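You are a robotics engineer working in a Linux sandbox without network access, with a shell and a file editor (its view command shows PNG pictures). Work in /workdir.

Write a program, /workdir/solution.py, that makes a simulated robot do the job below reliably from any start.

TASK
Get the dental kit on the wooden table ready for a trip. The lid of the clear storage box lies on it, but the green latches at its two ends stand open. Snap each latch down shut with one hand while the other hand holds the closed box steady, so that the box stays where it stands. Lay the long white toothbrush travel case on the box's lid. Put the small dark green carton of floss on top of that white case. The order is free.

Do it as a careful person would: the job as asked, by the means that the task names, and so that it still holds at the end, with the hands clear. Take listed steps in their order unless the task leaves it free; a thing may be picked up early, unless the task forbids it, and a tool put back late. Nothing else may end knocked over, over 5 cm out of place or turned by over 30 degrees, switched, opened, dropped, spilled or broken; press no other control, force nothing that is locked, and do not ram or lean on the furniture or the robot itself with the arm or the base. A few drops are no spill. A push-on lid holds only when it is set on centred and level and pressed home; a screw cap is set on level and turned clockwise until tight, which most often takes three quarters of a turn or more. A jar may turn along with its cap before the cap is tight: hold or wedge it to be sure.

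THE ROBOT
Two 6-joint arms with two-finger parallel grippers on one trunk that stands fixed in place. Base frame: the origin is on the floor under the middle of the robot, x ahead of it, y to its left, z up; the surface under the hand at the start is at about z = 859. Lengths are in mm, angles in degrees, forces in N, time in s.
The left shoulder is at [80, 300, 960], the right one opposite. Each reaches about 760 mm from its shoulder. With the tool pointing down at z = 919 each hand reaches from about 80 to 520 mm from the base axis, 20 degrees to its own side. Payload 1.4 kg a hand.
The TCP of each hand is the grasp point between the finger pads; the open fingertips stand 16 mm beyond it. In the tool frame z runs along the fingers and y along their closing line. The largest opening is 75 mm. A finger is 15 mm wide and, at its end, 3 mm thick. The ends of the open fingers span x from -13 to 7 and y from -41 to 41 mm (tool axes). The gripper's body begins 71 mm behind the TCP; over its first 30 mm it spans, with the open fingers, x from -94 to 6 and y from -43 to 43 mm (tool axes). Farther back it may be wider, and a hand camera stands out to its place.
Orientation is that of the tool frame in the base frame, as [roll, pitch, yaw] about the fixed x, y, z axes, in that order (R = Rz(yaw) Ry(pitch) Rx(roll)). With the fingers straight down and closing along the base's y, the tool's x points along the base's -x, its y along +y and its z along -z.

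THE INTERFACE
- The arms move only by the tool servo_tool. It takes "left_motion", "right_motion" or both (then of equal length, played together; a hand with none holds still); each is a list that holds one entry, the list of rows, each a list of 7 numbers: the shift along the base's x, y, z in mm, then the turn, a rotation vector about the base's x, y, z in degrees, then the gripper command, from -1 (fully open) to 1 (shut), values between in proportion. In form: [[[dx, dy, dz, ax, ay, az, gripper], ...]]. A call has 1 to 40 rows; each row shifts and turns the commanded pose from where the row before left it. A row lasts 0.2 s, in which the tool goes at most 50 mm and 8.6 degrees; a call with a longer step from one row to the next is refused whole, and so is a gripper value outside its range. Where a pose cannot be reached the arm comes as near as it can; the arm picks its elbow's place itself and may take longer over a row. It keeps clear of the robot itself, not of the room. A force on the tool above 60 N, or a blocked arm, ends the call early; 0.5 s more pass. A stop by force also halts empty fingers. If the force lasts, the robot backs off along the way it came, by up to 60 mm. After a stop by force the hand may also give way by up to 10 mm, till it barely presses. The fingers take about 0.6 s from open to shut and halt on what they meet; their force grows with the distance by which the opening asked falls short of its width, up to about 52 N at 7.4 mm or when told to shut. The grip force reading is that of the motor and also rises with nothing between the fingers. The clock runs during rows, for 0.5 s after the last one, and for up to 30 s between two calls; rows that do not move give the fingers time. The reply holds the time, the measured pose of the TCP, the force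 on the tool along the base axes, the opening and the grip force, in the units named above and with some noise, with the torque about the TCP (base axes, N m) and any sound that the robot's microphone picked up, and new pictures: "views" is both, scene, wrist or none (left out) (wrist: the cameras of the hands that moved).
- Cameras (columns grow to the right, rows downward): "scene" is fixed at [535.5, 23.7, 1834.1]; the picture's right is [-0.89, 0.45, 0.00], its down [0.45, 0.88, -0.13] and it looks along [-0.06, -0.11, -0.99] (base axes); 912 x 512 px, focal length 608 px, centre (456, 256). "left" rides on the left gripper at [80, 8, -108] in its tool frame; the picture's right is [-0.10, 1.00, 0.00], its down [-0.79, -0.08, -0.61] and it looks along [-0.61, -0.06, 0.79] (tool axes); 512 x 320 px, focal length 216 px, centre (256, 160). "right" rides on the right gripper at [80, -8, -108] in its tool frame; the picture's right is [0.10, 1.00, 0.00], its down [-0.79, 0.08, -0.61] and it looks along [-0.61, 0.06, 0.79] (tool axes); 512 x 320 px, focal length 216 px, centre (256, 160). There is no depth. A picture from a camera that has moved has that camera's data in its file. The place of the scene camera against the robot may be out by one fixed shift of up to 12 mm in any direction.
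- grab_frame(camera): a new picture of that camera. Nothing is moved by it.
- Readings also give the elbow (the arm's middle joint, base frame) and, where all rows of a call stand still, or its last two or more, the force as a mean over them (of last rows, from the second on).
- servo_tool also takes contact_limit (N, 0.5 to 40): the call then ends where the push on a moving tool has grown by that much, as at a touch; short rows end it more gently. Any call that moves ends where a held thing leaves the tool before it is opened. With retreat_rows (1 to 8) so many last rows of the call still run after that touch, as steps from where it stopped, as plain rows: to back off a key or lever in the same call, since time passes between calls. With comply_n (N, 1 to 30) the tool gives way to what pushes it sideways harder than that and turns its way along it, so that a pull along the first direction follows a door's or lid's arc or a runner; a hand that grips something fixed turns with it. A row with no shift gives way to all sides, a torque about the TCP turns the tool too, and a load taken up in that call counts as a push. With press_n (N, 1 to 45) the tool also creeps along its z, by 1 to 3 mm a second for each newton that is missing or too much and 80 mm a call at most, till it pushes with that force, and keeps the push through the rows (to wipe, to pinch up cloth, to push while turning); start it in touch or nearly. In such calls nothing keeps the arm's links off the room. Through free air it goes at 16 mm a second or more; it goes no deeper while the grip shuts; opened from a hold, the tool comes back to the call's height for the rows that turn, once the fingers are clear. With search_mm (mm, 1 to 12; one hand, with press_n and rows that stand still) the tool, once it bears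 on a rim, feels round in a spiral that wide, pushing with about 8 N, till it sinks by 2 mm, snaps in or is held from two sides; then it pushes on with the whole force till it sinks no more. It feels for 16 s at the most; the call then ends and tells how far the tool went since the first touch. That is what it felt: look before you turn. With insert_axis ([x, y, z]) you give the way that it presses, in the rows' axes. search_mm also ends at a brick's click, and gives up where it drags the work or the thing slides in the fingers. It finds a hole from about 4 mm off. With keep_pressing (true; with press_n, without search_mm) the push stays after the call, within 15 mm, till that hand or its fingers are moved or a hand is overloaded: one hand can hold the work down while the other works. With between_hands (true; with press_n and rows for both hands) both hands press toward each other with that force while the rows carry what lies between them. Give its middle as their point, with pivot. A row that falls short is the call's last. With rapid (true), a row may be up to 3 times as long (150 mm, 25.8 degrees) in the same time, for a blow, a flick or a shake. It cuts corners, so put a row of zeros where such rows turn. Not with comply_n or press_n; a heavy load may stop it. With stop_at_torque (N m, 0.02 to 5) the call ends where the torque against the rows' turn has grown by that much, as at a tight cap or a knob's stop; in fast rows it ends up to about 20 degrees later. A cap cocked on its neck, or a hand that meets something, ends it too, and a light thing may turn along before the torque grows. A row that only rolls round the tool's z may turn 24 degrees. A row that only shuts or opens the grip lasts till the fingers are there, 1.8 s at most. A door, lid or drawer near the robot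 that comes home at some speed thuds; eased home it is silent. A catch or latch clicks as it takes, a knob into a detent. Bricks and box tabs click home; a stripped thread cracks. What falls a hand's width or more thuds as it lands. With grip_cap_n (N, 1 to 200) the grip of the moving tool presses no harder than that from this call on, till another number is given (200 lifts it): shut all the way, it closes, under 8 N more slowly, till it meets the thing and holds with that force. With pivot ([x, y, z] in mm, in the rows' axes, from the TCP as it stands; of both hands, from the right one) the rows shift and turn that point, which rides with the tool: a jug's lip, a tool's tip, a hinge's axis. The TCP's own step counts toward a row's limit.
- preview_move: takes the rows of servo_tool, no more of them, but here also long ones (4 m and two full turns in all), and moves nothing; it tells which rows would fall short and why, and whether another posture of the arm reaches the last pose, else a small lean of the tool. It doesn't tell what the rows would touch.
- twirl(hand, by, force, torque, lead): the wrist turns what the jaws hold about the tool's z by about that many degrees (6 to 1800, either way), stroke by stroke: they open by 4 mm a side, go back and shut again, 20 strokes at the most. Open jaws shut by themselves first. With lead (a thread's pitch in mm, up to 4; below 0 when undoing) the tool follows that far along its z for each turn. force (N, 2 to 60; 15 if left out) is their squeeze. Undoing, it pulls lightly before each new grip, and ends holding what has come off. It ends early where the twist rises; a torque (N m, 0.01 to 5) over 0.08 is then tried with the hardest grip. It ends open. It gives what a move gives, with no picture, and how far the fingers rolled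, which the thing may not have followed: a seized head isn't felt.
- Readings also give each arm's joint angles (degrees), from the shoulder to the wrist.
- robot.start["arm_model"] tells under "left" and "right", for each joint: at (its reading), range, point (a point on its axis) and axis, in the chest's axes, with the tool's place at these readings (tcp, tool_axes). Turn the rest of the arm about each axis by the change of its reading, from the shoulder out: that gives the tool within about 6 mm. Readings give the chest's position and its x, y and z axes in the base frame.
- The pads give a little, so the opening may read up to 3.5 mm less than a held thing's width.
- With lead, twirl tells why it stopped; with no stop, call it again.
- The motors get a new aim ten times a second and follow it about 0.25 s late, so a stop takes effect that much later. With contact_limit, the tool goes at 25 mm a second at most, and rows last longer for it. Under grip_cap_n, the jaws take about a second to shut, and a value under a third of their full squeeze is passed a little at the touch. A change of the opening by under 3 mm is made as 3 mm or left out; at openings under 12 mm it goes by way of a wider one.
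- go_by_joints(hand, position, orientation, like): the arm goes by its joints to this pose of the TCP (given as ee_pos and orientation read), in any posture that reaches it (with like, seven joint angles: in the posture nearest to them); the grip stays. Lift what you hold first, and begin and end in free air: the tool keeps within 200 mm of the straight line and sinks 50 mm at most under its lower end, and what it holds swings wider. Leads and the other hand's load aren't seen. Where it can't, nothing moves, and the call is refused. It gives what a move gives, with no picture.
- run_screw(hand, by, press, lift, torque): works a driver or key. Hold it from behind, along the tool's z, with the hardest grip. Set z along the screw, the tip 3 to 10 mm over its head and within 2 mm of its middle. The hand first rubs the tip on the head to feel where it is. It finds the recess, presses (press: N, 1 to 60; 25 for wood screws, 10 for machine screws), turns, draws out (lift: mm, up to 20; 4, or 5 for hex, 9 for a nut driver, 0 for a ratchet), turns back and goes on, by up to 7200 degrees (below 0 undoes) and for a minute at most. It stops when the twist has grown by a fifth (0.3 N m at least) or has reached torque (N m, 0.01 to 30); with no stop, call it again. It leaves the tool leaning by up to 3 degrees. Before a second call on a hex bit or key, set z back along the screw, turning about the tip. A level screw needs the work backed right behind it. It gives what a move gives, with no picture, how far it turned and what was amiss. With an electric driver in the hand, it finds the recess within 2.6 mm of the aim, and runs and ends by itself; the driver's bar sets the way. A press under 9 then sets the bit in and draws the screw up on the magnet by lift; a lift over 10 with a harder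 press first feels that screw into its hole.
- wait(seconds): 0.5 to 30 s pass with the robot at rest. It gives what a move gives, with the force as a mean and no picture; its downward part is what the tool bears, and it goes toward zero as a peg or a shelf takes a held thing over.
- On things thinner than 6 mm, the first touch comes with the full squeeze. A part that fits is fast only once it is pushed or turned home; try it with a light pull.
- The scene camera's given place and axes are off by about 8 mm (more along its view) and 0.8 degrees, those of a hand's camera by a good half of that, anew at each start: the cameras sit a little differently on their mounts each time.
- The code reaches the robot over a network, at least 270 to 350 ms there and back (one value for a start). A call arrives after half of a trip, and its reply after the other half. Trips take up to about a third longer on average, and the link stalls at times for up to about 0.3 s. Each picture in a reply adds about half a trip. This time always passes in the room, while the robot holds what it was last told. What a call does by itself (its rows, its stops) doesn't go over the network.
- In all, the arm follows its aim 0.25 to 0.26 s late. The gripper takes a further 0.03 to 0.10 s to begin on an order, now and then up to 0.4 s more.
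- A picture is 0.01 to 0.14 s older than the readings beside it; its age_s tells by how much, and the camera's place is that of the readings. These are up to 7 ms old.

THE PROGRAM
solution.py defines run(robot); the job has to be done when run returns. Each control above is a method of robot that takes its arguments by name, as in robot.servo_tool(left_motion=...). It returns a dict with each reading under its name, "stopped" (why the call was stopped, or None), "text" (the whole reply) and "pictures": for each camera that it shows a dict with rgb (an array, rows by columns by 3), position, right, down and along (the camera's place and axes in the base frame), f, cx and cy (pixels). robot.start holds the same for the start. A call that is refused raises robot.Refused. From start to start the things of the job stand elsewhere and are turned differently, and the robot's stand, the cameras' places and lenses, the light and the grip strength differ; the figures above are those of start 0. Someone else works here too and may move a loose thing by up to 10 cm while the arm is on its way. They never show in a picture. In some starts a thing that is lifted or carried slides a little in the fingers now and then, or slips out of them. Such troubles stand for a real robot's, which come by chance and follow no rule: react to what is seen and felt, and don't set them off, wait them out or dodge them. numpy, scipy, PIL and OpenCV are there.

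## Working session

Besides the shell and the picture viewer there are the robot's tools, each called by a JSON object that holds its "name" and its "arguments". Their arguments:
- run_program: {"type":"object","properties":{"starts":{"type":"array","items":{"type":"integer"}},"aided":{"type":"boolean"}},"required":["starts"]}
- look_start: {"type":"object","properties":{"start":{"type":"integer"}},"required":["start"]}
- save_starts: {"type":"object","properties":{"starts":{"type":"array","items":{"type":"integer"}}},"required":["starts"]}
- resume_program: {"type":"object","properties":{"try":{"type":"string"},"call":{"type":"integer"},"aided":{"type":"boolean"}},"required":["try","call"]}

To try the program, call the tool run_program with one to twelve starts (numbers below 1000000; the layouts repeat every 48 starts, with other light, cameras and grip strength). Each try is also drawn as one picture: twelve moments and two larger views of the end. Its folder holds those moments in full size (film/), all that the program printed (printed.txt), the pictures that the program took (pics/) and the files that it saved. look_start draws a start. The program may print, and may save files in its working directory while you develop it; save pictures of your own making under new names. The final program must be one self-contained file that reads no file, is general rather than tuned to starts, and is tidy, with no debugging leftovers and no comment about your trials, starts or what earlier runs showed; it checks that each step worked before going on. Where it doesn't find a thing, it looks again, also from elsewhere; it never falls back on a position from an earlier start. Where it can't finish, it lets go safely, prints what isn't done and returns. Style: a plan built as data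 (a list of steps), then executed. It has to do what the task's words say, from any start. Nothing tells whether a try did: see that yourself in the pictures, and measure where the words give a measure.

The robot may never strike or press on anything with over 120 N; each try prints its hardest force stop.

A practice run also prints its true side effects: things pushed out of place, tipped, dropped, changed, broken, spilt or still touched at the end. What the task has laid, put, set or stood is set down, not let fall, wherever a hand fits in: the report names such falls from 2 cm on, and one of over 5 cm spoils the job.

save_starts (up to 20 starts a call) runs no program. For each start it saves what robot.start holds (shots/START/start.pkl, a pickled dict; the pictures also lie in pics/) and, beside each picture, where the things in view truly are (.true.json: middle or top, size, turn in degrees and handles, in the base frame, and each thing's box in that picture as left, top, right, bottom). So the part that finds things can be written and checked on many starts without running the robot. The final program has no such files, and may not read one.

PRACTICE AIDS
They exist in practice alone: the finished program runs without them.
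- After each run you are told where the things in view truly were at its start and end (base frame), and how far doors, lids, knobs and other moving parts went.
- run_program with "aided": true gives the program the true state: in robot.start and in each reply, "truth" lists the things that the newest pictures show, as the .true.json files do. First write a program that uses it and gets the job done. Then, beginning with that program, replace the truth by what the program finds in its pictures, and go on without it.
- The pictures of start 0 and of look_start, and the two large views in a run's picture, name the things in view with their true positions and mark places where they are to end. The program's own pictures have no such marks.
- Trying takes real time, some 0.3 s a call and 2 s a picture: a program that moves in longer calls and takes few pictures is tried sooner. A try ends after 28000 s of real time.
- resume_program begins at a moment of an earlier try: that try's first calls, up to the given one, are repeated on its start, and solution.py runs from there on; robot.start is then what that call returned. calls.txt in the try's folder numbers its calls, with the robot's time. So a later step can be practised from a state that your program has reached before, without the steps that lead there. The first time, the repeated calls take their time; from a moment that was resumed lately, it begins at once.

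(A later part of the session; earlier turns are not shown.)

```bash
cd /workdir && cat dev/mk.sh && sh dev/mk.sh && wc -l solution.py && cat src/a_geom.py
```

```text
cd /workdir; cat src/[a-d]_*.py > solution.py; [ "$1" = final ] || cat dev/hook.py >> solution.py; python3 -m py_compile solution.py
1446 solution.py
"""Get the dental kit ready: shut both latches, lay the case on the lid, put the floss on the case.

One Kalman filter holds the places and sizes of the things together with the errors of the cameras
and the joints; it is fed by the outlines seen in the pictures. Hand poses are chosen by a search
over reach and clearance. Forces are made by commanding the soft joints beyond where they stand.
Units: mm, degrees, N.
"""
from contextlib import suppress
from dataclasses import dataclass, field
from itertools import product, takewhile

import cv2
import numpy as np
from scipy.spatial.distance import cdist
from scipy.spatial.transform import Rotation

PLAN = [
    dict(step="survey", goal="find the things"),
    dict(step="shut_latch", goal="snap the first latch shut", args=("latch A",)),
    dict(step="shut_latch", goal="snap the second latch shut", args=("latch B",)),
    dict(step="put", goal="lay the toothbrush case on the lid", args=("case", "box")),
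    dict(step="put", goal="put the floss on the case", args=("floss", "case")),
    dict(step="withdraw", goal="take the hands clear and check the result"),
]
ATTEMPTS, PASSES = 3, 2                               # of a step in a row, and through the plan

X, Y, Z = np.eye(3)
DOWN = np.diag([-1.0, 1.0, -1.0])
HANDS = ("left", "right")
OTHER = dict(left="right", right="left")

# First guesses (width, length, height), which the pictures then correct.
SIZES = dict(box=(160, 262, 81), lozenges=(24, 49.5, 41.5), floss=(29, 44, 19.3),
             case=(50.5, 194, 33), tester=(62, 89, 22))
TABLE_HEIGHT = 859
RAISED = dict(case=("box",), floss=("box", "case"))   # what a thing may lie on, besides the table
LEEWAY = dict(box=(38, 30, 200), case=(0, 55, 200))   # for what is set on a thing: across, along, turn
GRIP_FORCE = dict(case=16, floss=9)
DETENT_PUSHES = (4, 6, 9)                             # on an open latch, one after the other till it gives
PUSHES = (25, 34, 42, 50)                             # on a latch, one after the other till it clicks
PUSH_DEPTHS = (18, 23)                                # below its hinge, for a level and for an upright finger
LATCH_END = {"latch A": 1, "latch B": -1}
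HINGE_INSET = (3.4, 4.0)                              # from the lid's end and from its top
LATCH_PLATE = ((-38.7, -2.5, 5), (38.7, 26.5, 8.5))   # of an open latch, from its hinge's middle

# Sections of a finger in the tool frame: z, back x, front x, thickness.
FINGER = np.array([(16, -4.8, 5.9, 2), (8, -9.9, 5.6, 3.8), (0, -16.3, 5.3, 5.6), (-8, -22.1, 5, 7),
                   (-17, -28.4, 4.8, 10.2), (-26, -34.9, 4.7, 14.2), (-36, -43, 4.6, 18.5),
                   (-46, -60, 4.5, 22.8), (-58, -90, 5, 24)])
PARKED = np.array([-27, -15, 106, 72, 90, 0.0])       # joint angles of an arm that is out of the way
LOOKOUTS = [(500, 220), (520, -220), (650, 150), (680, -150), (420, 60), (420, -60), (520, 380), (520, -400)]
STIFFNESS = np.array([80, 80, 80, 10, 10, 10])        # of the joints, N m per radian
WIDEST_LEAD = (265, 54, 29.5)                         # of a command: shift, turn, one joint; more counts as blocked


class Trouble(Exception):
    """A step has not worked."""


# ---------------------------------------------------------------- geometry

def norm(v):
    return np.linalg.norm(v, axis=-1)


def unit(v):
    return v / (norm(v)[..., None] + 1e-9)


def over(value, limit=0):
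    return np.maximum(value - limit, 0)


def ramp(value, zero, one):
    return np.clip((value - zero) / (one - zero), 0, 1)


def rot(axis, degrees):
    """Rotation matrices about one unit axis."""
    angle, cross = np.radians(degrees)[..., None, None], np.cross(np.eye(3), axis)
    return np.eye(3) + np.sin(angle) * cross + (1 - np.cos(angle)) * (cross @ cross)


def spin(vector):
    """Rotation matrices of rotation vectors."""
    return Rotation.from_rotvec(np.radians(vector)).as_matrix()


def heading(v):
    return np.degrees(np.arctan2(v[..., 1], v[..., 0]))


def apply(axes, v):
    return (axes @ v[..., None])[..., 0]


def placed(points, origin, axes):
    """Points given in a frame, in that frame's parent."""
    return origin[..., None, :] + points @ np.swapaxes(axes, -1, -2)


def corners(low, high):
    return np.array([[x, y, z] for x in (low[0], high[0]) for y in (low[1], high[1])
                     for z in (low[2], high[2])], float)


def rounded_bar():
    """The toothbrush case at unit size: a rounded section and chamfered ends."""
    angle = np.radians(np.arange(7.5, 360, 15))
    x, z = (np.sign(v) * abs(v) ** (2 / 3.5) for v in (np.cos(angle), np.sin(angle)))
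    return np.concatenate([np.c_[x * width, np.full(len(x), end * length), 0.5 + z * height] for end in (1, -1)
                           for width, length, height in ((0.5, 0.487, 0.5), (0.45, 0.5, 0.42))])


BRICK = corners((-0.5, -0.5, 0), (0.5, 0.5, 1))
BAR = rounded_bar()


def block_distance(points, block):
    """Signed distance of points from a block, given as (middle of its foot, axes, size)."""
    origin, axes, size = block
    beyond = abs((points - origin) @ axes - Z * size / 2) - size / 2
    return norm(over(beyond)) + np.minimum(beyond.max(-1), 0)


def fingertip(finger):
    """In the tool frame: the tip of the shut fingers (0) or of one of the open ones (1, -1)."""
    return np.array([0.5, 38.5 * finger, 14])


def hand_balls(opening):
    """Groups of balls (x, y, z, radius) in the tool frame: two fingers, body, camera."""
    z, back, front, thick = FINGER.T
    radius = thick / 2
    fingers = [np.concatenate([np.c_[x, side * (opening / 2 + radius), z - 1, radius]
                               for x in (back + radius, front - radius)]) for side in (1, -1)]
    reach = max(opening / 2 + 12, 30)
    body = [(x, y, -76, 20) for x in (-8, -44, -80) for y in (-reach, 0, reach)] + [(-44, 0, -125, 38)]
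    camera = [(15, 0, -122, 18), (50, 0, -122, 18), (88, 0, -119, 29)]
    return fingers + [np.array(body, float), np.array(camera, float)]


def minimise(cost, centre, spread, count=1500, rounds=8):
    """Random search that breeds the best rows of parameters; returns the best row and its cost."""
    rng = np.random.default_rng(0)
    centre, spread = np.array(centre, float), np.array(spread, float)
    rows = np.vstack([centre, centre + spread * rng.uniform(-1, 1, (count, len(centre)))])
    costs = cost(rows)
    for k in range(rounds):
        best = np.argsort(costs)[:max(2, count // 60 >> k)]
        new = rows[rng.choice(best, count // 4)]
        new = new + rng.normal(size=new.shape) * spread * 0.2 * 0.68 ** k
        new = np.clip(new, centre - spread, centre + spread)
        rows, costs = np.vstack([rows[best], new]), np.r_[costs[best], cost(new)]
    return rows[costs.argmin()], costs.min()


class Arm:
    """Kinematics of one arm; all methods take stacks of joint angles or poses."""
    SHOULDER, UPPER, FOREARM, DROP = 20, 264, np.array([245, 0, 60.0]), 74
    TOOL = np.array([44, 0, 166.3])

    def __init__(self, hand, start):
        model = start["arm_model"][hand]
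        points = np.array(model["point"]) + start["chest position"]
        self.side = 1 if hand == "right" else -1
        self.base = np.r_[points[0, :2], points[1, 2]]
        self.low, self.high = np.delete(model["range"], 2, 0).T
        self.straight = np.degrees(np.arctan2(self.FOREARM[2], self.FOREARM[0]))
        self.low[2] = self.straight + 8

    def chain(self, q):
        """Shoulder, elbow, wrist joint, wrist centre and tool axes."""
        swing = rot(Z, self.side * q[..., 0])
        upper, fore, wrist = (swing @ rot(Y, q[..., 1:2 + k].sum(-1) - 90 * k) for k in range(3))
        shoulder = self.base + swing @ X * self.SHOULDER
        elbow = shoulder + upper @ Z * self.UPPER
        joint = elbow + fore @ self.FOREARM
        axes = wrist @ rot(X, self.side * (90 - q[..., 4])) @ rot(Z, -self.side * q[..., 5]) @ DOWN
        return shoulder, elbow, joint, joint - wrist @ Z * self.DROP, axes

    def pose(self, q):
        *_, centre, axes = self.chain(q)
        return centre + axes @ self.TOOL, axes

    def solve(self, tcp, axes):
        """Joint angles of a pose; beyond reach the elbow's angle goes on falling below its limit."""
        centre = tcp - axes @ self.TOOL - self.base
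        swing = heading(centre)
        wrist = rot(Z, -swing) @ axes @ DOWN
        pitch = np.arctan2(wrist[..., 0, 2], wrist[..., 2, 2])
        lean, roll = np.arcsin(np.clip(wrist[..., 1, 2], -1, 1)), np.arctan2(wrist[..., 1, 0], wrist[..., 1, 1])
        out = norm(centre[..., :2]) + self.DROP * np.sin(pitch) - self.SHOULDER
        up = centre[..., 2] + self.DROP * np.cos(pitch)
        upper, fore = self.UPPER, norm(self.FOREARM)
        cosine = (out ** 2 + up ** 2 - upper ** 2 - fore ** 2) / (2 * upper * fore)
        bend = np.arccos(np.clip(cosine, -1, 1)) - 2 * over(cosine, 1)
        lift = np.arctan2(out, up) - np.arctan2(fore * np.sin(bend), upper + fore * np.cos(bend))
        lift, bend, pitch, lean, roll = np.degrees(np.broadcast_arrays(lift, bend, pitch, lean, roll))
        bend = bend + self.straight
        return np.stack([self.side * swing, lift, bend, pitch - lift - bend + 180,
                         90 + self.side * lean, -self.side * roll], -1)

    def pushing(self, q, tip, force):
        """The command under which a fingertip that is held at q pushes with this force."""
        tcp, axes = self.pose(q[..., None, :] + np.vstack([np.zeros(6), 0.01 * np.eye(6)]))
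        tip = tcp + axes @ tip
        torque = (tip[..., 1:, :] - tip[..., :1, :]) @ force / np.radians(0.01) / 1000
        return q + np.degrees(torque / STIFFNESS)

    def wind_up(self, q, tip, force):
        """The share of the widest allowed lead that this push takes."""
        command = self.pushing(q, tip, force)
        (tcp, axes), (aim, aim_axes) = self.pose(q), self.pose(command)
        turn = np.degrees(np.arccos(np.clip(((axes * aim_axes).sum((-1, -2)) - 1) / 2, -1, 1)))
        return (np.stack([norm(aim - tcp), turn, abs(command - q).max(-1)], -1) / WIDEST_LEAD).max(-1)

    def balls(self, q, hand):
        """Centres and radii of the hand's balls, followed by those along the arm."""
        shoulder, elbow, joint, centre, axes = self.chain(q)
        across = rot(Z, self.side * q[..., 0]) @ Y
        motor, arch = 64 * np.cross(across, unit(joint - centre)), 20 * np.cross(unit(joint - elbow), across)
        links = [centre, centre + motor, joint + 0.8 * motor, joint, *np.linspace(joint, elbow, 5)[1:4] + arch,
                 elbow, (elbow + shoulder) / 2]
        tool = placed(hand[:, :3], centre + axes @ self.TOOL, axes)
        return np.concatenate([tool, np.stack(links, -2)], -2), np.r_[hand[:, 3], 44, 40, 36, 46, 40, 42, 52, 55, 45]
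```

```bash
cd /workdir && cat src/b_vision.py
```

```text
# ---------------------------------------------------------------- seeing

OUTLINE_POINTS = 56
WOOD = np.array([0.75, 0.60, 0.38])
# After balancing on the wood: the hue, the departures from it and the saturations at which likeness is 0 and 1.
COLOURS = dict(box=(76, (27, 15), (0.36, 0.58)), floss=(137, (42, 24), (0.28, 0.56)),
               shaded_floss=(112, (50, 34), (0.15, 0.35)),
               lozenges=(4, (18, 10), (0.58, 0.76)), tester=(44, (15, 7), (0.6, 0.76)))


def sample(image, pixels):
    """The image's values at pixels (..., 2) that lie between the grid's points."""
    flat = pixels.reshape(len(pixels), -1, 2).astype(np.float32)
    values = cv2.remap(image, flat, None, cv2.INTER_LINEAR, borderMode=cv2.BORDER_REPLICATE)
    return values.reshape(pixels.shape[:-1] + image.shape[2:])


def fill_hull(image, pixels, value):
    if len(pixels):
        hull = cv2.convexHull(np.clip(pixels * 8, -8e4, 8e4).astype(np.int32))
        cv2.fillConvexPoly(image, hull, value, shift=3)


def match(evidence, outlines, rim):
    """At each pixel: how well the evidence fills these outlines, laid around it, and ends there."""
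    half = np.minimum(abs(np.vstack(outlines)).max(0) + rim + 1, 400).astype(int)
    inside = np.zeros(2 * half[::-1] + 1, np.float32)
    for outline in outlines:
        fill_hull(inside, outline + half, 1)
    around = cv2.dilate(inside, cv2.getStructuringElement(cv2.MORPH_ELLIPSE, (2 * rim + 1,) * 2)) - inside
    kernel = 0.6 * inside / (inside.sum() + 1) - 0.4 * around / (around.sum() + 1)
    return cv2.filter2D(evidence, -1, kernel, borderType=cv2.BORDER_CONSTANT)


class Shot:
    """A picture with the readings at its time, and how much each pixel looks like each thing."""

    def __init__(self, camera, picture, joints, openings):
        self.camera, self.joints, self.openings = camera, joints, openings
        self.origin = np.array(picture["position"])
        self.axes = Rotation.from_matrix(np.c_[picture["right"], picture["down"], picture["along"]]).as_matrix()
        self.focal, self.middle = picture["f"], np.array([picture["cx"], picture["cy"]]) - 0.5
        rgb = cv2.GaussianBlur(np.asarray(picture["rgb"], np.float32) / 255, (0, 0), 0.6)
        hue, saturation, value = cv2.split(cv2.cvtColor(rgb, cv2.COLOR_RGB2HSV))
        wood = rgb[(abs(hue - 39) < 17) & (abs(saturation - 0.55) < 0.2) & (value > 0.3)]
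        if len(wood) > 2000:
            rgb *= WOOD / np.median(wood[wood[:, 0] >= np.median(wood[:, 0])], 0)
        hue, saturation, value = cv2.split(cv2.cvtColor(rgb, cv2.COLOR_RGB2HSV))
        self.tones = np.sqrt(rgb)
        self.likeness = {}
        for name, (middle, departures, saturations) in COLOURS.items():
            like = (ramp(abs((hue - middle + 180) % 360 - 180), *departures) * ramp(saturation, *saturations)
                    * ramp(value, 0.04, 0.1))
            self.likeness[name] = cv2.morphologyEx(like, cv2.MORPH_CLOSE, np.ones((5, 5)))
        shaded = 0.42 * self.likeness.pop("shaded_floss") * ramp(value, 0.58, 0.45)
        self.likeness["floss"] = np.maximum(self.likeness["floss"], shaded)
        self.likeness["case"] = ramp(saturation, 0.42, 0.25) * ramp(value, 0.25, 0.42)
        if camera == "scene":
            self.likeness["case"] *= 0.5 + 0.5 * ramp(value, 0.62, 0.8)
        self.likeness["fingers"] = ramp(value, 0.42, 0.24)


@dataclass
class Thing:
    support: str = "table"      # the table, another thing or a hand
    attitude: np.ndarray = field(default_factory=lambda: np.eye(3))


@dataclass
class Fit:
    share: float                # of the visible outline that lies on edges in the picture
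    weakest: float              # the same of the whole outline, for the part that has least of it
    cover: float                # how much of the thing's colour there is inside it
    surprise: float             # squared standard deviations from what was believed
    mean: np.ndarray
    covariance: np.ndarray

    def good(self):
        return bool(self.share > 0.58 and self.cover > 0.22 and self.surprise < 30)

    def merit(self):
        return self.share - 0.01 * self.surprise


class World:
    """What is believed about the things, the cameras and the joints. Methods that take a state
    work on stacks of states as well."""

    def __init__(self, arms, shots):
        self.arms, self.things, self.mounts = arms, {}, {}
        sizes = dict(table=1, scene=8, **{name: 1 for name in LATCH_END}, **{name: 9 for name in SIZES})
        for hand in HANDS:
            sizes.update({hand: 8, hand + " joints": 6, hand + " slack": 6})
        sizes["shade"] = 1
        ends = np.cumsum(list(sizes.values()))
        self.at = {name: np.arange(end - size, end) for (name, size), end in zip(sizes.items(), ends)}
        self.mean, self.covariance = np.zeros(ends[-1]), np.zeros((ends[-1], ends[-1]))
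        self.assume(self.at["table"], TABLE_HEIGHT, 8)
        # A camera's errors: shift, turn, focal length, and the pixels by which outlines swell.
        self.assume(self.at["scene"], 0, [10, 10, 12, 0.7, 0.7, 0.7, 0.005, 0.4])
        for name, size in SIZES.items():
            self.assume(self.at[name][6:], size, np.array(size) * (0.01 if name == "box" else 0.025))
        for name in LATCH_END:
            self.assume(self.at[name], 90, 3)
        for hand, arm in arms.items():
            shot = shots[hand]
            q = shot.joints[hand]
            tcp, axes = arm.pose(q)
            self.mounts[hand] = (shot.origin - tcp) @ axes, axes.T @ shot.axes
            self.assume(self.at[hand], 0, [3.5, 3.5, 3.5, 0.5, 0.5, 0.5, 0.008, 0.4])
            # The joints are off by degrees, yet together they move the tool by millimetres only.
            lever = (arm.pose(q + np.eye(6))[0] - tcp) / 9
            block = np.ix_(*[self.at[hand + " joints"]] * 2)
            self.covariance[block] = np.linalg.inv(np.diag(np.array([1, 2.5, 3, 3.5, 2, 2]) ** -2) + lever @ lever.T)

    def assume(self, index, mean, deviation):
        """Start some entries of the state afresh."""
        self.mean[index] = mean
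        self.covariance[index] = self.covariance[:, index] = 0
        self.covariance[index, index] = np.square(deviation)

    def get(self, name, state=None):
        return (self.mean if state is None else state)[..., self.at[name]]

    def joint_error(self, hand, state=None):
        return self.get(hand + " joints", state) + self.get(hand + " slack", state)

    def top(self, name, state=None):
        if name == "table":
            return self.get(name, state)[..., 0]
        values = self.get(name, state)
        return self.top(self.things[name].support, state) + values[..., 2] + values[..., 8]

    def block(self, name, state=None, joints=None):
        """Middle of the foot, axes and size of a thing; of a held one in the tool frame, unless joints are given."""
        thing, values = self.things[name], self.get(name, state)
        origin, axes = values[..., :3], spin(values[..., 3:6]) @ thing.attitude
        if thing.support not in HANDS:
            origin = origin + self.top(thing.support, state)[..., None] * Z
        elif joints:
            tcp, tool = self.tool(thing.support, joints, state)
            origin, axes = tcp + apply(tool, origin), tool @ axes
        return origin, axes, values[..., 6:]

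    def tool(self, hand, joints, state=None):
        return self.arms[hand].pose(joints[hand] + self.joint_error(hand, state))

    def hinge(self, latch, state=None):
        """A latch's hinge: its middle, and axes with x along it, y away from the box and z up."""
        origin, axes, size = self.block("box", state)
        axes = axes * [LATCH_END[latch], LATCH_END[latch], 1]
        return origin + apply(axes, size * [0, 0.5, 1] - [0, *HINGE_INSET]), axes

    def plate(self, latch, angle):
        """The block of a latch that stands open by this angle."""
        (origin, axes), (low, high) = self.hinge(latch), np.array(LATCH_PLATE)
        axes = axes @ rot(X, angle - 90)
        return origin + axes @ [0, (low[1] + high[1]) / 2, low[2]], axes, high - low

    def obstacles(self, but=()):
        """Blocks around all that lies about, by name."""
        blocks = {name: self.block(name) for name, thing in self.things.items() if thing.support not in HANDS}
        if "box" in blocks:
            blocks.update({latch: self.plate(latch, self.get(latch)[0]) for latch in LATCH_END})
        return {name: block for name, block in blocks.items() if name not in but}

    def beneath(self, name, places):
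        """What a thing would lie on at each of these places."""
        supports = np.full(places.shape[:-1], "table")
        for below in takewhile(name.__ne__, ("box", "case")):
            if below in self.obstacles():
                origin, axes, size = self.block(below)
                supports[(abs((places - origin)[..., :2] @ axes[:2, :2]) < size[:2] / 2).all(-1)] = below
        return supports

    def lay(self, name, support, place, yaw, doubt):
        """Believe that a thing lies on a support, at about this place and turn."""
        self.things[name] = Thing(support, rot(Z, yaw))
        self.assume(self.at[name][:6], [*place[:2], 0, 0, 0, 0], [doubt, doubt, 0.5, 0.3, 0.3, min(doubt, 10)])

    def hold(self, name, hand, joints):
        """Believe that a thing has been taken between the fingers."""
        (origin, axes, size), (tcp, tool) = self.block(name), self.tool(hand, joints)
        foot = (origin - tcp) @ tool
        foot[1] = -axes[:, 2] @ tool[:, 1] * size[2] / 2
        self.things[name] = Thing(hand, tool.T @ axes)
        self.assume(self.at[name][:6], [*foot, 0, 0, 0], [2, 1, 2, 3, 3, 3])

    def doubt(self, name, deviation):
        """Allow for a thing having shifted and turned by about this much."""
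        index = self.at[name][:6]
        self.covariance[index, index] += np.square(deviation)

    def points(self, part, shot, state=None):
        """The corners of a part; of a finger, the line that the hand's camera sees as its outline."""
        if part in LATCH_END:
            origin, axes = self.hinge(part, state)
            return placed(corners(*LATCH_PLATE), origin, axes @ rot(X, self.get(part, state)[..., 0] - 90))
        if part in SIZES:
            origin, axes, size = self.block(part, state, shot.joints)
            return placed((BAR if part == "case" else BRICK) * size[..., None, :], origin, axes)
        z, back, front, thick = FINGER.T
        line = np.vstack([np.c_[front, thick, z][-2::-1], np.c_[back, 0 * z, z][:-3]])
        line = (line + Y * shot.openings[shot.camera] / 2) * [1, 1 if part == "finger A" else -1, 1]
        return placed(line, *self.tool(shot.camera, shot.joints, state))

    def camera(self, shot, state=None):
        error = self.get(shot.camera, state)
        origin, axes = self.mounts.get(shot.camera, (shot.origin, shot.axes))
        origin, axes = origin + error[..., :3], spin(error[..., 3:6]) @ axes
        if shot.camera in HANDS:
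            tcp, tool = self.tool(shot.camera, shot.joints, state)
            origin, axes = tcp + apply(tool, origin), tool @ axes
        return origin, axes, shot.focal * (1 + error[..., 6])

    def project(self, points, shot, state=None):
        """Pixels and depths of points."""
        origin, axes, focal = self.camera(shot, state)
        local = (points - origin[..., None, :]) @ axes
        return local[..., :2] / np.maximum(local[..., 2:], 5) * focal[..., None, None] + shot.middle, local[..., 2]

    def clear_of_robot(self, shot):
        """1 where no part of the robot may be in the picture, else 0."""
        clear = np.zeros(shot.tones.shape[:2], np.float32)
        clear[3:-3, 3:-3] = 1
        rays = unit(np.vstack([corners((-1, -1, -1), (1, 1, 1)), np.eye(3), -np.eye(3)]))
        for hand, arm in self.arms.items():
            groups = hand_balls(shot.openings[hand])
            centres, radii = arm.balls(shot.joints[hand] + self.joint_error(hand), np.vstack(groups))
            shells = centres[:, None] + rays * (1.1 * radii + (1.5 if hand == shot.camera else 10))[:, None, None]
            *pieces, links = np.split(shells, np.cumsum([len(group) for group in groups]))
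            pieces = pieces[:3] if hand == shot.camera else pieces + [links[k:k + 2] for k in range(len(links) - 1)]
            for piece in pieces:
                pixels, depth = self.project(piece.reshape(-1, 3), shot)
                fill_hull(clear, pixels[depth > 10], 0)
        return clear

    def clear_view(self, part, shot):
        """1 where nothing may stand before the part in the picture, else 0."""
        if part.startswith("finger"):
            return np.ones(shot.tones.shape[:2], np.float32)
        clear, eye = self.clear_of_robot(shot), self.camera(shot)[0]
        middle = self.points(part, shot).mean(0)
        for other in [*self.things, *(LATCH_END if "box" in self.things else ())]:
            points = self.points(other, shot)
            if other == "box" and part in LATCH_END:
                points = points - 12 * Z
            origin, axes, size = self.obstacles()[other] if other in LATCH_END else self.block(other, None, shot.joints)
            local = (points - origin) @ axes
            nearest = origin + axes @ np.clip((middle - origin) @ axes, local.min(0), local.max(0))
            if other != part and (eye - nearest) @ (nearest - middle) > 0:
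                pixels, depth = self.project(points, shot)
                fill_hull(clear, pixels if depth.max() > 10 else [], 0)
        return clear

    def outline(self, part, shot, state):
        """Evenly spread places on a part's outline: their weights on its points, pixels and outward normals."""
        pixels, depth = self.project(self.points(part, shot, state), shot, state)
        if part.startswith("finger"):
            first, second = np.arange(len(pixels) - 1), np.arange(1, len(pixels))
        else:
            first = cv2.convexHull(pixels.astype(np.float32), returnPoints=False).ravel()
            second = np.roll(first, -1)
        sides = pixels[second] - pixels[first]
        run = np.r_[0, np.cumsum(norm(sides))]
        way = (np.arange(OUTLINE_POINTS) + 0.5) / OUTLINE_POINTS * run[-1]
        k = np.searchsorted(run, way) - 1
        share = ((way - run[k]) / norm(sides)[k])[:, None]
        weights = np.eye(len(pixels))[first[k]] * (1 - share) + np.eye(len(pixels))[second[k]] * share
        places, normals = weights @ pixels, unit(sides[k])[:, ::-1] * [1, -1]
        normals *= np.sign(((places - pixels.mean(0)) * normals).sum())
        weights = weights / np.maximum(depth, 5)
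        return weights / weights.sum(1, keepdims=True), places, normals

    def likely_shift(self, part, colour, shot, clear, states):
        """The shift in the picture that lays the part on its colour, within what the belief allows."""
        pixels = self.project(self.points(part, shot, states), shot, states)[0]
        middle = np.clip(pixels[0].mean(0), 0, np.array(clear.shape[::-1]) - 1).round()
        moves = (pixels[1:] - pixels[0]).mean(1) / 1e-3
        precision = np.linalg.inv(moves.T @ moves + 2 * np.eye(2))
        score = match((2 * shot.likeness[colour] - 1) * clear, [pixels[0] - middle], 5)
        shifts = np.dstack(np.meshgrid(*map(np.arange, clear.shape[::-1]))) - middle
        far = ((shifts @ precision) * shifts).sum(-1)
        return shifts.reshape(-1, 2)[np.argmax(score - 0.012 * far - (far > 25))]

    @staticmethod
    def edges(places, normals, reach, colour, shot, clear):
        """Along each normal the best edge that has the colour inside: its pixel, whether one was found,
        and whether the place is in view."""
        steps = np.arange(-reach - 3, reach + 3.1, 0.5)
        lines = places[:, None] + steps[:, None] * normals[:, None]
        strip = lines[:, :, None] + (normals[:, ::-1] * [1, -1])[:, None, None] * np.array([[-1], [0], [1]])
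        tones, likeness = sample(shot.tones, strip).mean(2), sample(shot.likeness[colour], strip).mean(2)
        k = np.arange(6, len(steps) - 6)
        inside, outside = (np.mean([likeness[:, k + side * d] for d in (3, 4, 5, 6)], 0) for side in (-1, 1))
        slope = norm(tones[:, k + 2] - tones[:, k - 2])
        score = slope * (0.2 + 0.2 * ramp(inside, 0.1, 0.5) + 0.6 * ramp(inside - outside, 0.05, 0.5))
        score *= ramp(inside - outside, -0.3, -0.05)
        best = (score * (1 - 0.4 * (steps[k] / reach) ** 2)).argmax(1)
        near = abs(np.arange(len(k)) - best[:, None]) <= 3
        peak = np.take_along_axis(score, best[:, None], 1)
        weights = over(score - 0.6 * peak) * near + 1e-9
        found = places + normals * (weights @ steps[k] / weights.sum(1))[:, None]
        in_view = sample(clear, np.stack([places - 2 * normals, places + 2 * normals], 1)).min(1) > 0.9
        return found, in_view & (peak[:, 0] > 0.03) & (sample(clear, found[:, None])[:, 0] > 0.9), in_view

    def fit(self, name, shot, offset=0):
        """The belief as it would be with this thing's outline in this picture; None if that is out of view.
        The search for the outline starts offset pixels beside its likeliest place."""
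        parts = dict(box=list(LATCH_END), fingers=["finger A", "finger B"]).get(name, [name])
        self.assume(self.at["shade"], 0, 1.2 * (name == "case"))    # which takes a rim off a round thing's outline
        values, vectors = np.linalg.eigh(self.covariance)
        root = (vectors * np.sqrt(over(values))).T
        nudges = np.vstack([np.zeros(len(root)), 1e-3 * root])
        views = {}
        for part in parts:
            if self.project(self.points(part, shot), shot)[1].min() > 15:
                clear = self.clear_view(part, shot)
                if sample(clear, self.outline(part, shot, self.mean)[1][:, None]).mean() > 0.3:
                    views[part] = clear, self.likely_shift(part, name, shot, clear, self.mean + nudges) + offset
        if not views:
            return None
        change = np.zeros(len(root))
        for turn, (reach, tolerance) in enumerate(((7, 4), (6, 2.5), (4, 1.5), (3, 1))):
            targets = []
            for part, (clear, shift) in views.items():
                weights, places, normals = self.outline(part, shot, self.mean + change @ root)
                found, valid, in_view = self.edges(places + shift * (turn == 0), normals, reach, name, shot, clear)
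                targets.append((part, weights[in_view], normals[in_view], found[in_view], valid[in_view]))
            valid = np.concatenate([target[-1] for target in targets])
            if len(valid) < 12:
                return None
            for _ in range(3):
                states, misses, noise = self.mean + change @ root + nudges, [], []
                for part, weights, normals, found, _ in targets:
                    pixels, depth = self.project(weights @ self.points(part, shot, states), shot, states)
                    scale = shot.focal / np.maximum(depth[0], 15)
                    swell = self.get(shot.camera, states)[:, 7:] - self.get("shade", states) * scale
                    misses.append(((pixels - found) * normals).sum(-1) + swell)
                    noise.append(np.hypot(1.0, 0.6 * scale))
                misses = np.hstack(misses) / np.concatenate(noise)
                slopes = (misses[1:] - misses[0]) / 1e-3
                trust = 0.4 * valid / (1 + (misses[0] / tolerance) ** 2) ** 2
                information = (slopes * trust) @ slopes.T + np.eye(len(root))
                change -= np.linalg.solve(information, slopes @ (trust * misses[0]) + change)
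        mean, colours = self.mean + change @ root, [0]
        for part, (clear, _) in views.items():
            inside = np.zeros_like(clear)
            fill_hull(inside, self.outline(part, shot, mean)[1], 1)
            colours.extend(shot.likeness[name][inside * clear > 0])
        hits = valid & (abs(misses[0]) < 1.3)
        owners = np.repeat(list(views), [len(target[-1]) for target in targets])
        return Fit(hits.mean(), min(hits[owners == part].sum() for part in parts) / OUTLINE_POINTS, np.mean(colours),
                   change @ change, mean, root.T @ np.linalg.solve(information, root))

    def confirm(self, name, shot, may_have_moved=False):
        """Take in a thing's outline. True if it is about where believed, False if not, None if out of view."""
        fit = self.fit(name, shot)
        if fit and fit.share < 0.72 and shot.camera in HANDS:
            others = (self.fit(name, shot, offset) for offset in ((5, 0), (-5, 0), (0, 5), (0, -5)))
            fit = next((other for other in others if other and other.good() and other.share > 0.78), fit)
        if fit and may_have_moved:
            before = self.covariance.copy()
            self.doubt(name, (7, 0, 6, 3, 12, 3) if self.things[name].support in HANDS else (20, 20, 0, 0, 0, 10))
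            moved, self.covariance = self.fit(name, shot), before
            if moved and moved.good() and moved.merit() > fit.merit() + 0.06:
                fit = moved
        if not (fit and fit.good()):
            return fit and False
        if name in self.obstacles() and self.things[name].support != self.beneath(name, self.get(name, fit.mean)[:3]):
            return False
        self.mean, self.covariance = fit.mean, fit.covariance
        return True

    def observe(self, shot, loose=()):
        """Take in a picture, last of all the things that may have moved; tells of each what confirm tells."""
        if shot.camera in HANDS:
            self.assume(self.at[shot.camera + " slack"], 0, [0.25, 0.25, 0.3, 0.4, 0.4, 0.4])
            if shot.openings[shot.camera] > 70:
                self.confirm("fingers", shot)
        names = sorted(self.things, key=lambda name: (name in loose and name != "box", list(SIZES).index(name)))
        return {name: self.confirm(name, shot, name in loose) for name in names}

    def candidates(self, name, support, shot, yaws):
        """The likeliest places and turns of a thing on a support, from the picture seen as if from above."""
        cell = 3
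        self.lay(name, support, (0, 0), 0, 0)
        shapes = [self.points(part, shot) for part in (LATCH_END if name == "box" else [name])]
        grid = np.dstack(np.broadcast_arrays(*np.meshgrid(np.arange(200, 950, cell), np.arange(-600, 600, cell)),
                                             np.mean(shapes, (0, 1))[2]))
        pixels, depth = self.project(grid, shot)
        evidence = sample((2 * shot.likeness[name] - 1) * self.clear_of_robot(shot), pixels) * (depth > 20)
        scores = np.array([match(evidence, [(shape @ rot(Z, yaw).T)[:, :2] / cell for shape in shapes], 4)
                           for yaw in yaws])
        score, found = scores.max(0), []
        grazing = unit(self.camera(shot)[0] - grid)[..., 2] < 0.45
        score[grazing | (self.beneath(name, grid) != support)] = 0
        for _ in range(3):
            index = np.unravel_index(score.argmax(), score.shape)
            if score[index] > (0.45 if shot.camera in HANDS else 0.3):
                found.append((score[index], grid[index], yaws[scores[(slice(None), *index)].argmax()]))
            score[norm(grid - grid[index]) < 40] = 0
        return found

    def variants(self, name):
        """Other ways in which a thing may be now: a handicap, and what to assume."""
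        if name == "box":
            index = np.concatenate([self.at[latch] for latch in LATCH_END])
            return [(0.1, (index, angles, 20)) for angles in product((10, 80), repeat=2)]
        small, middle, long = np.sort(self.get(name)[6:])
        faces = [(middle, long, small), (small, long, middle), (small, middle, long)][:3 if long < 70 else 2]
        return [(0.15 if size[2] > small else -0.1, (self.at[name][6:], size, 0.7)) for size in faces
                if name in GRIP_FORCE and size[2] != self.get(name)[8]]

    def find(self, name, shot):
        """Search a picture for a thing, wherever and however it lay before."""
        before = best = self.mean.copy(), self.covariance.copy(), dict(self.things)
        last_yaw = heading(self.block(name)[1][:, 0]) if name in self.things else 0
        variants, turns, best_score = [(0, ([], 0, 0))] + self.variants(name), [0], 0
        if shot.camera in HANDS:
            turns = range(0, 180, 30) if max(SIZES[name]) < 70 else (0, -10, 10)
        for support in ["table"] + [below for below in RAISED.get(name, ()) if below in self.obstacles()]:
            self.mean, self.covariance = before[0].copy(), before[1].copy()
            candidates = self.candidates(name, support, shot, last_yaw + np.arange(-90, 90, 6))
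            for (score, place, yaw), (handicap, assumed), turn in product(candidates, variants, turns):
                self.mean, self.covariance = before[0].copy(), before[1].copy()
                self.assume(*assumed)
                self.lay(name, support, place, yaw + turn, 60)
                fit = self.fit(name, shot)
                if fit and fit.good() and fit.share > 0.68 and fit.weakest > 0.27 and fit.cover > 0.46:
                    score += fit.merit() + 0.5 * fit.cover - handicap
                    if score > best_score:
                        best_score, best = score, (fit.mean, fit.covariance, dict(self.things))
        self.mean, self.covariance, self.things = best
        return best_score > 0
```

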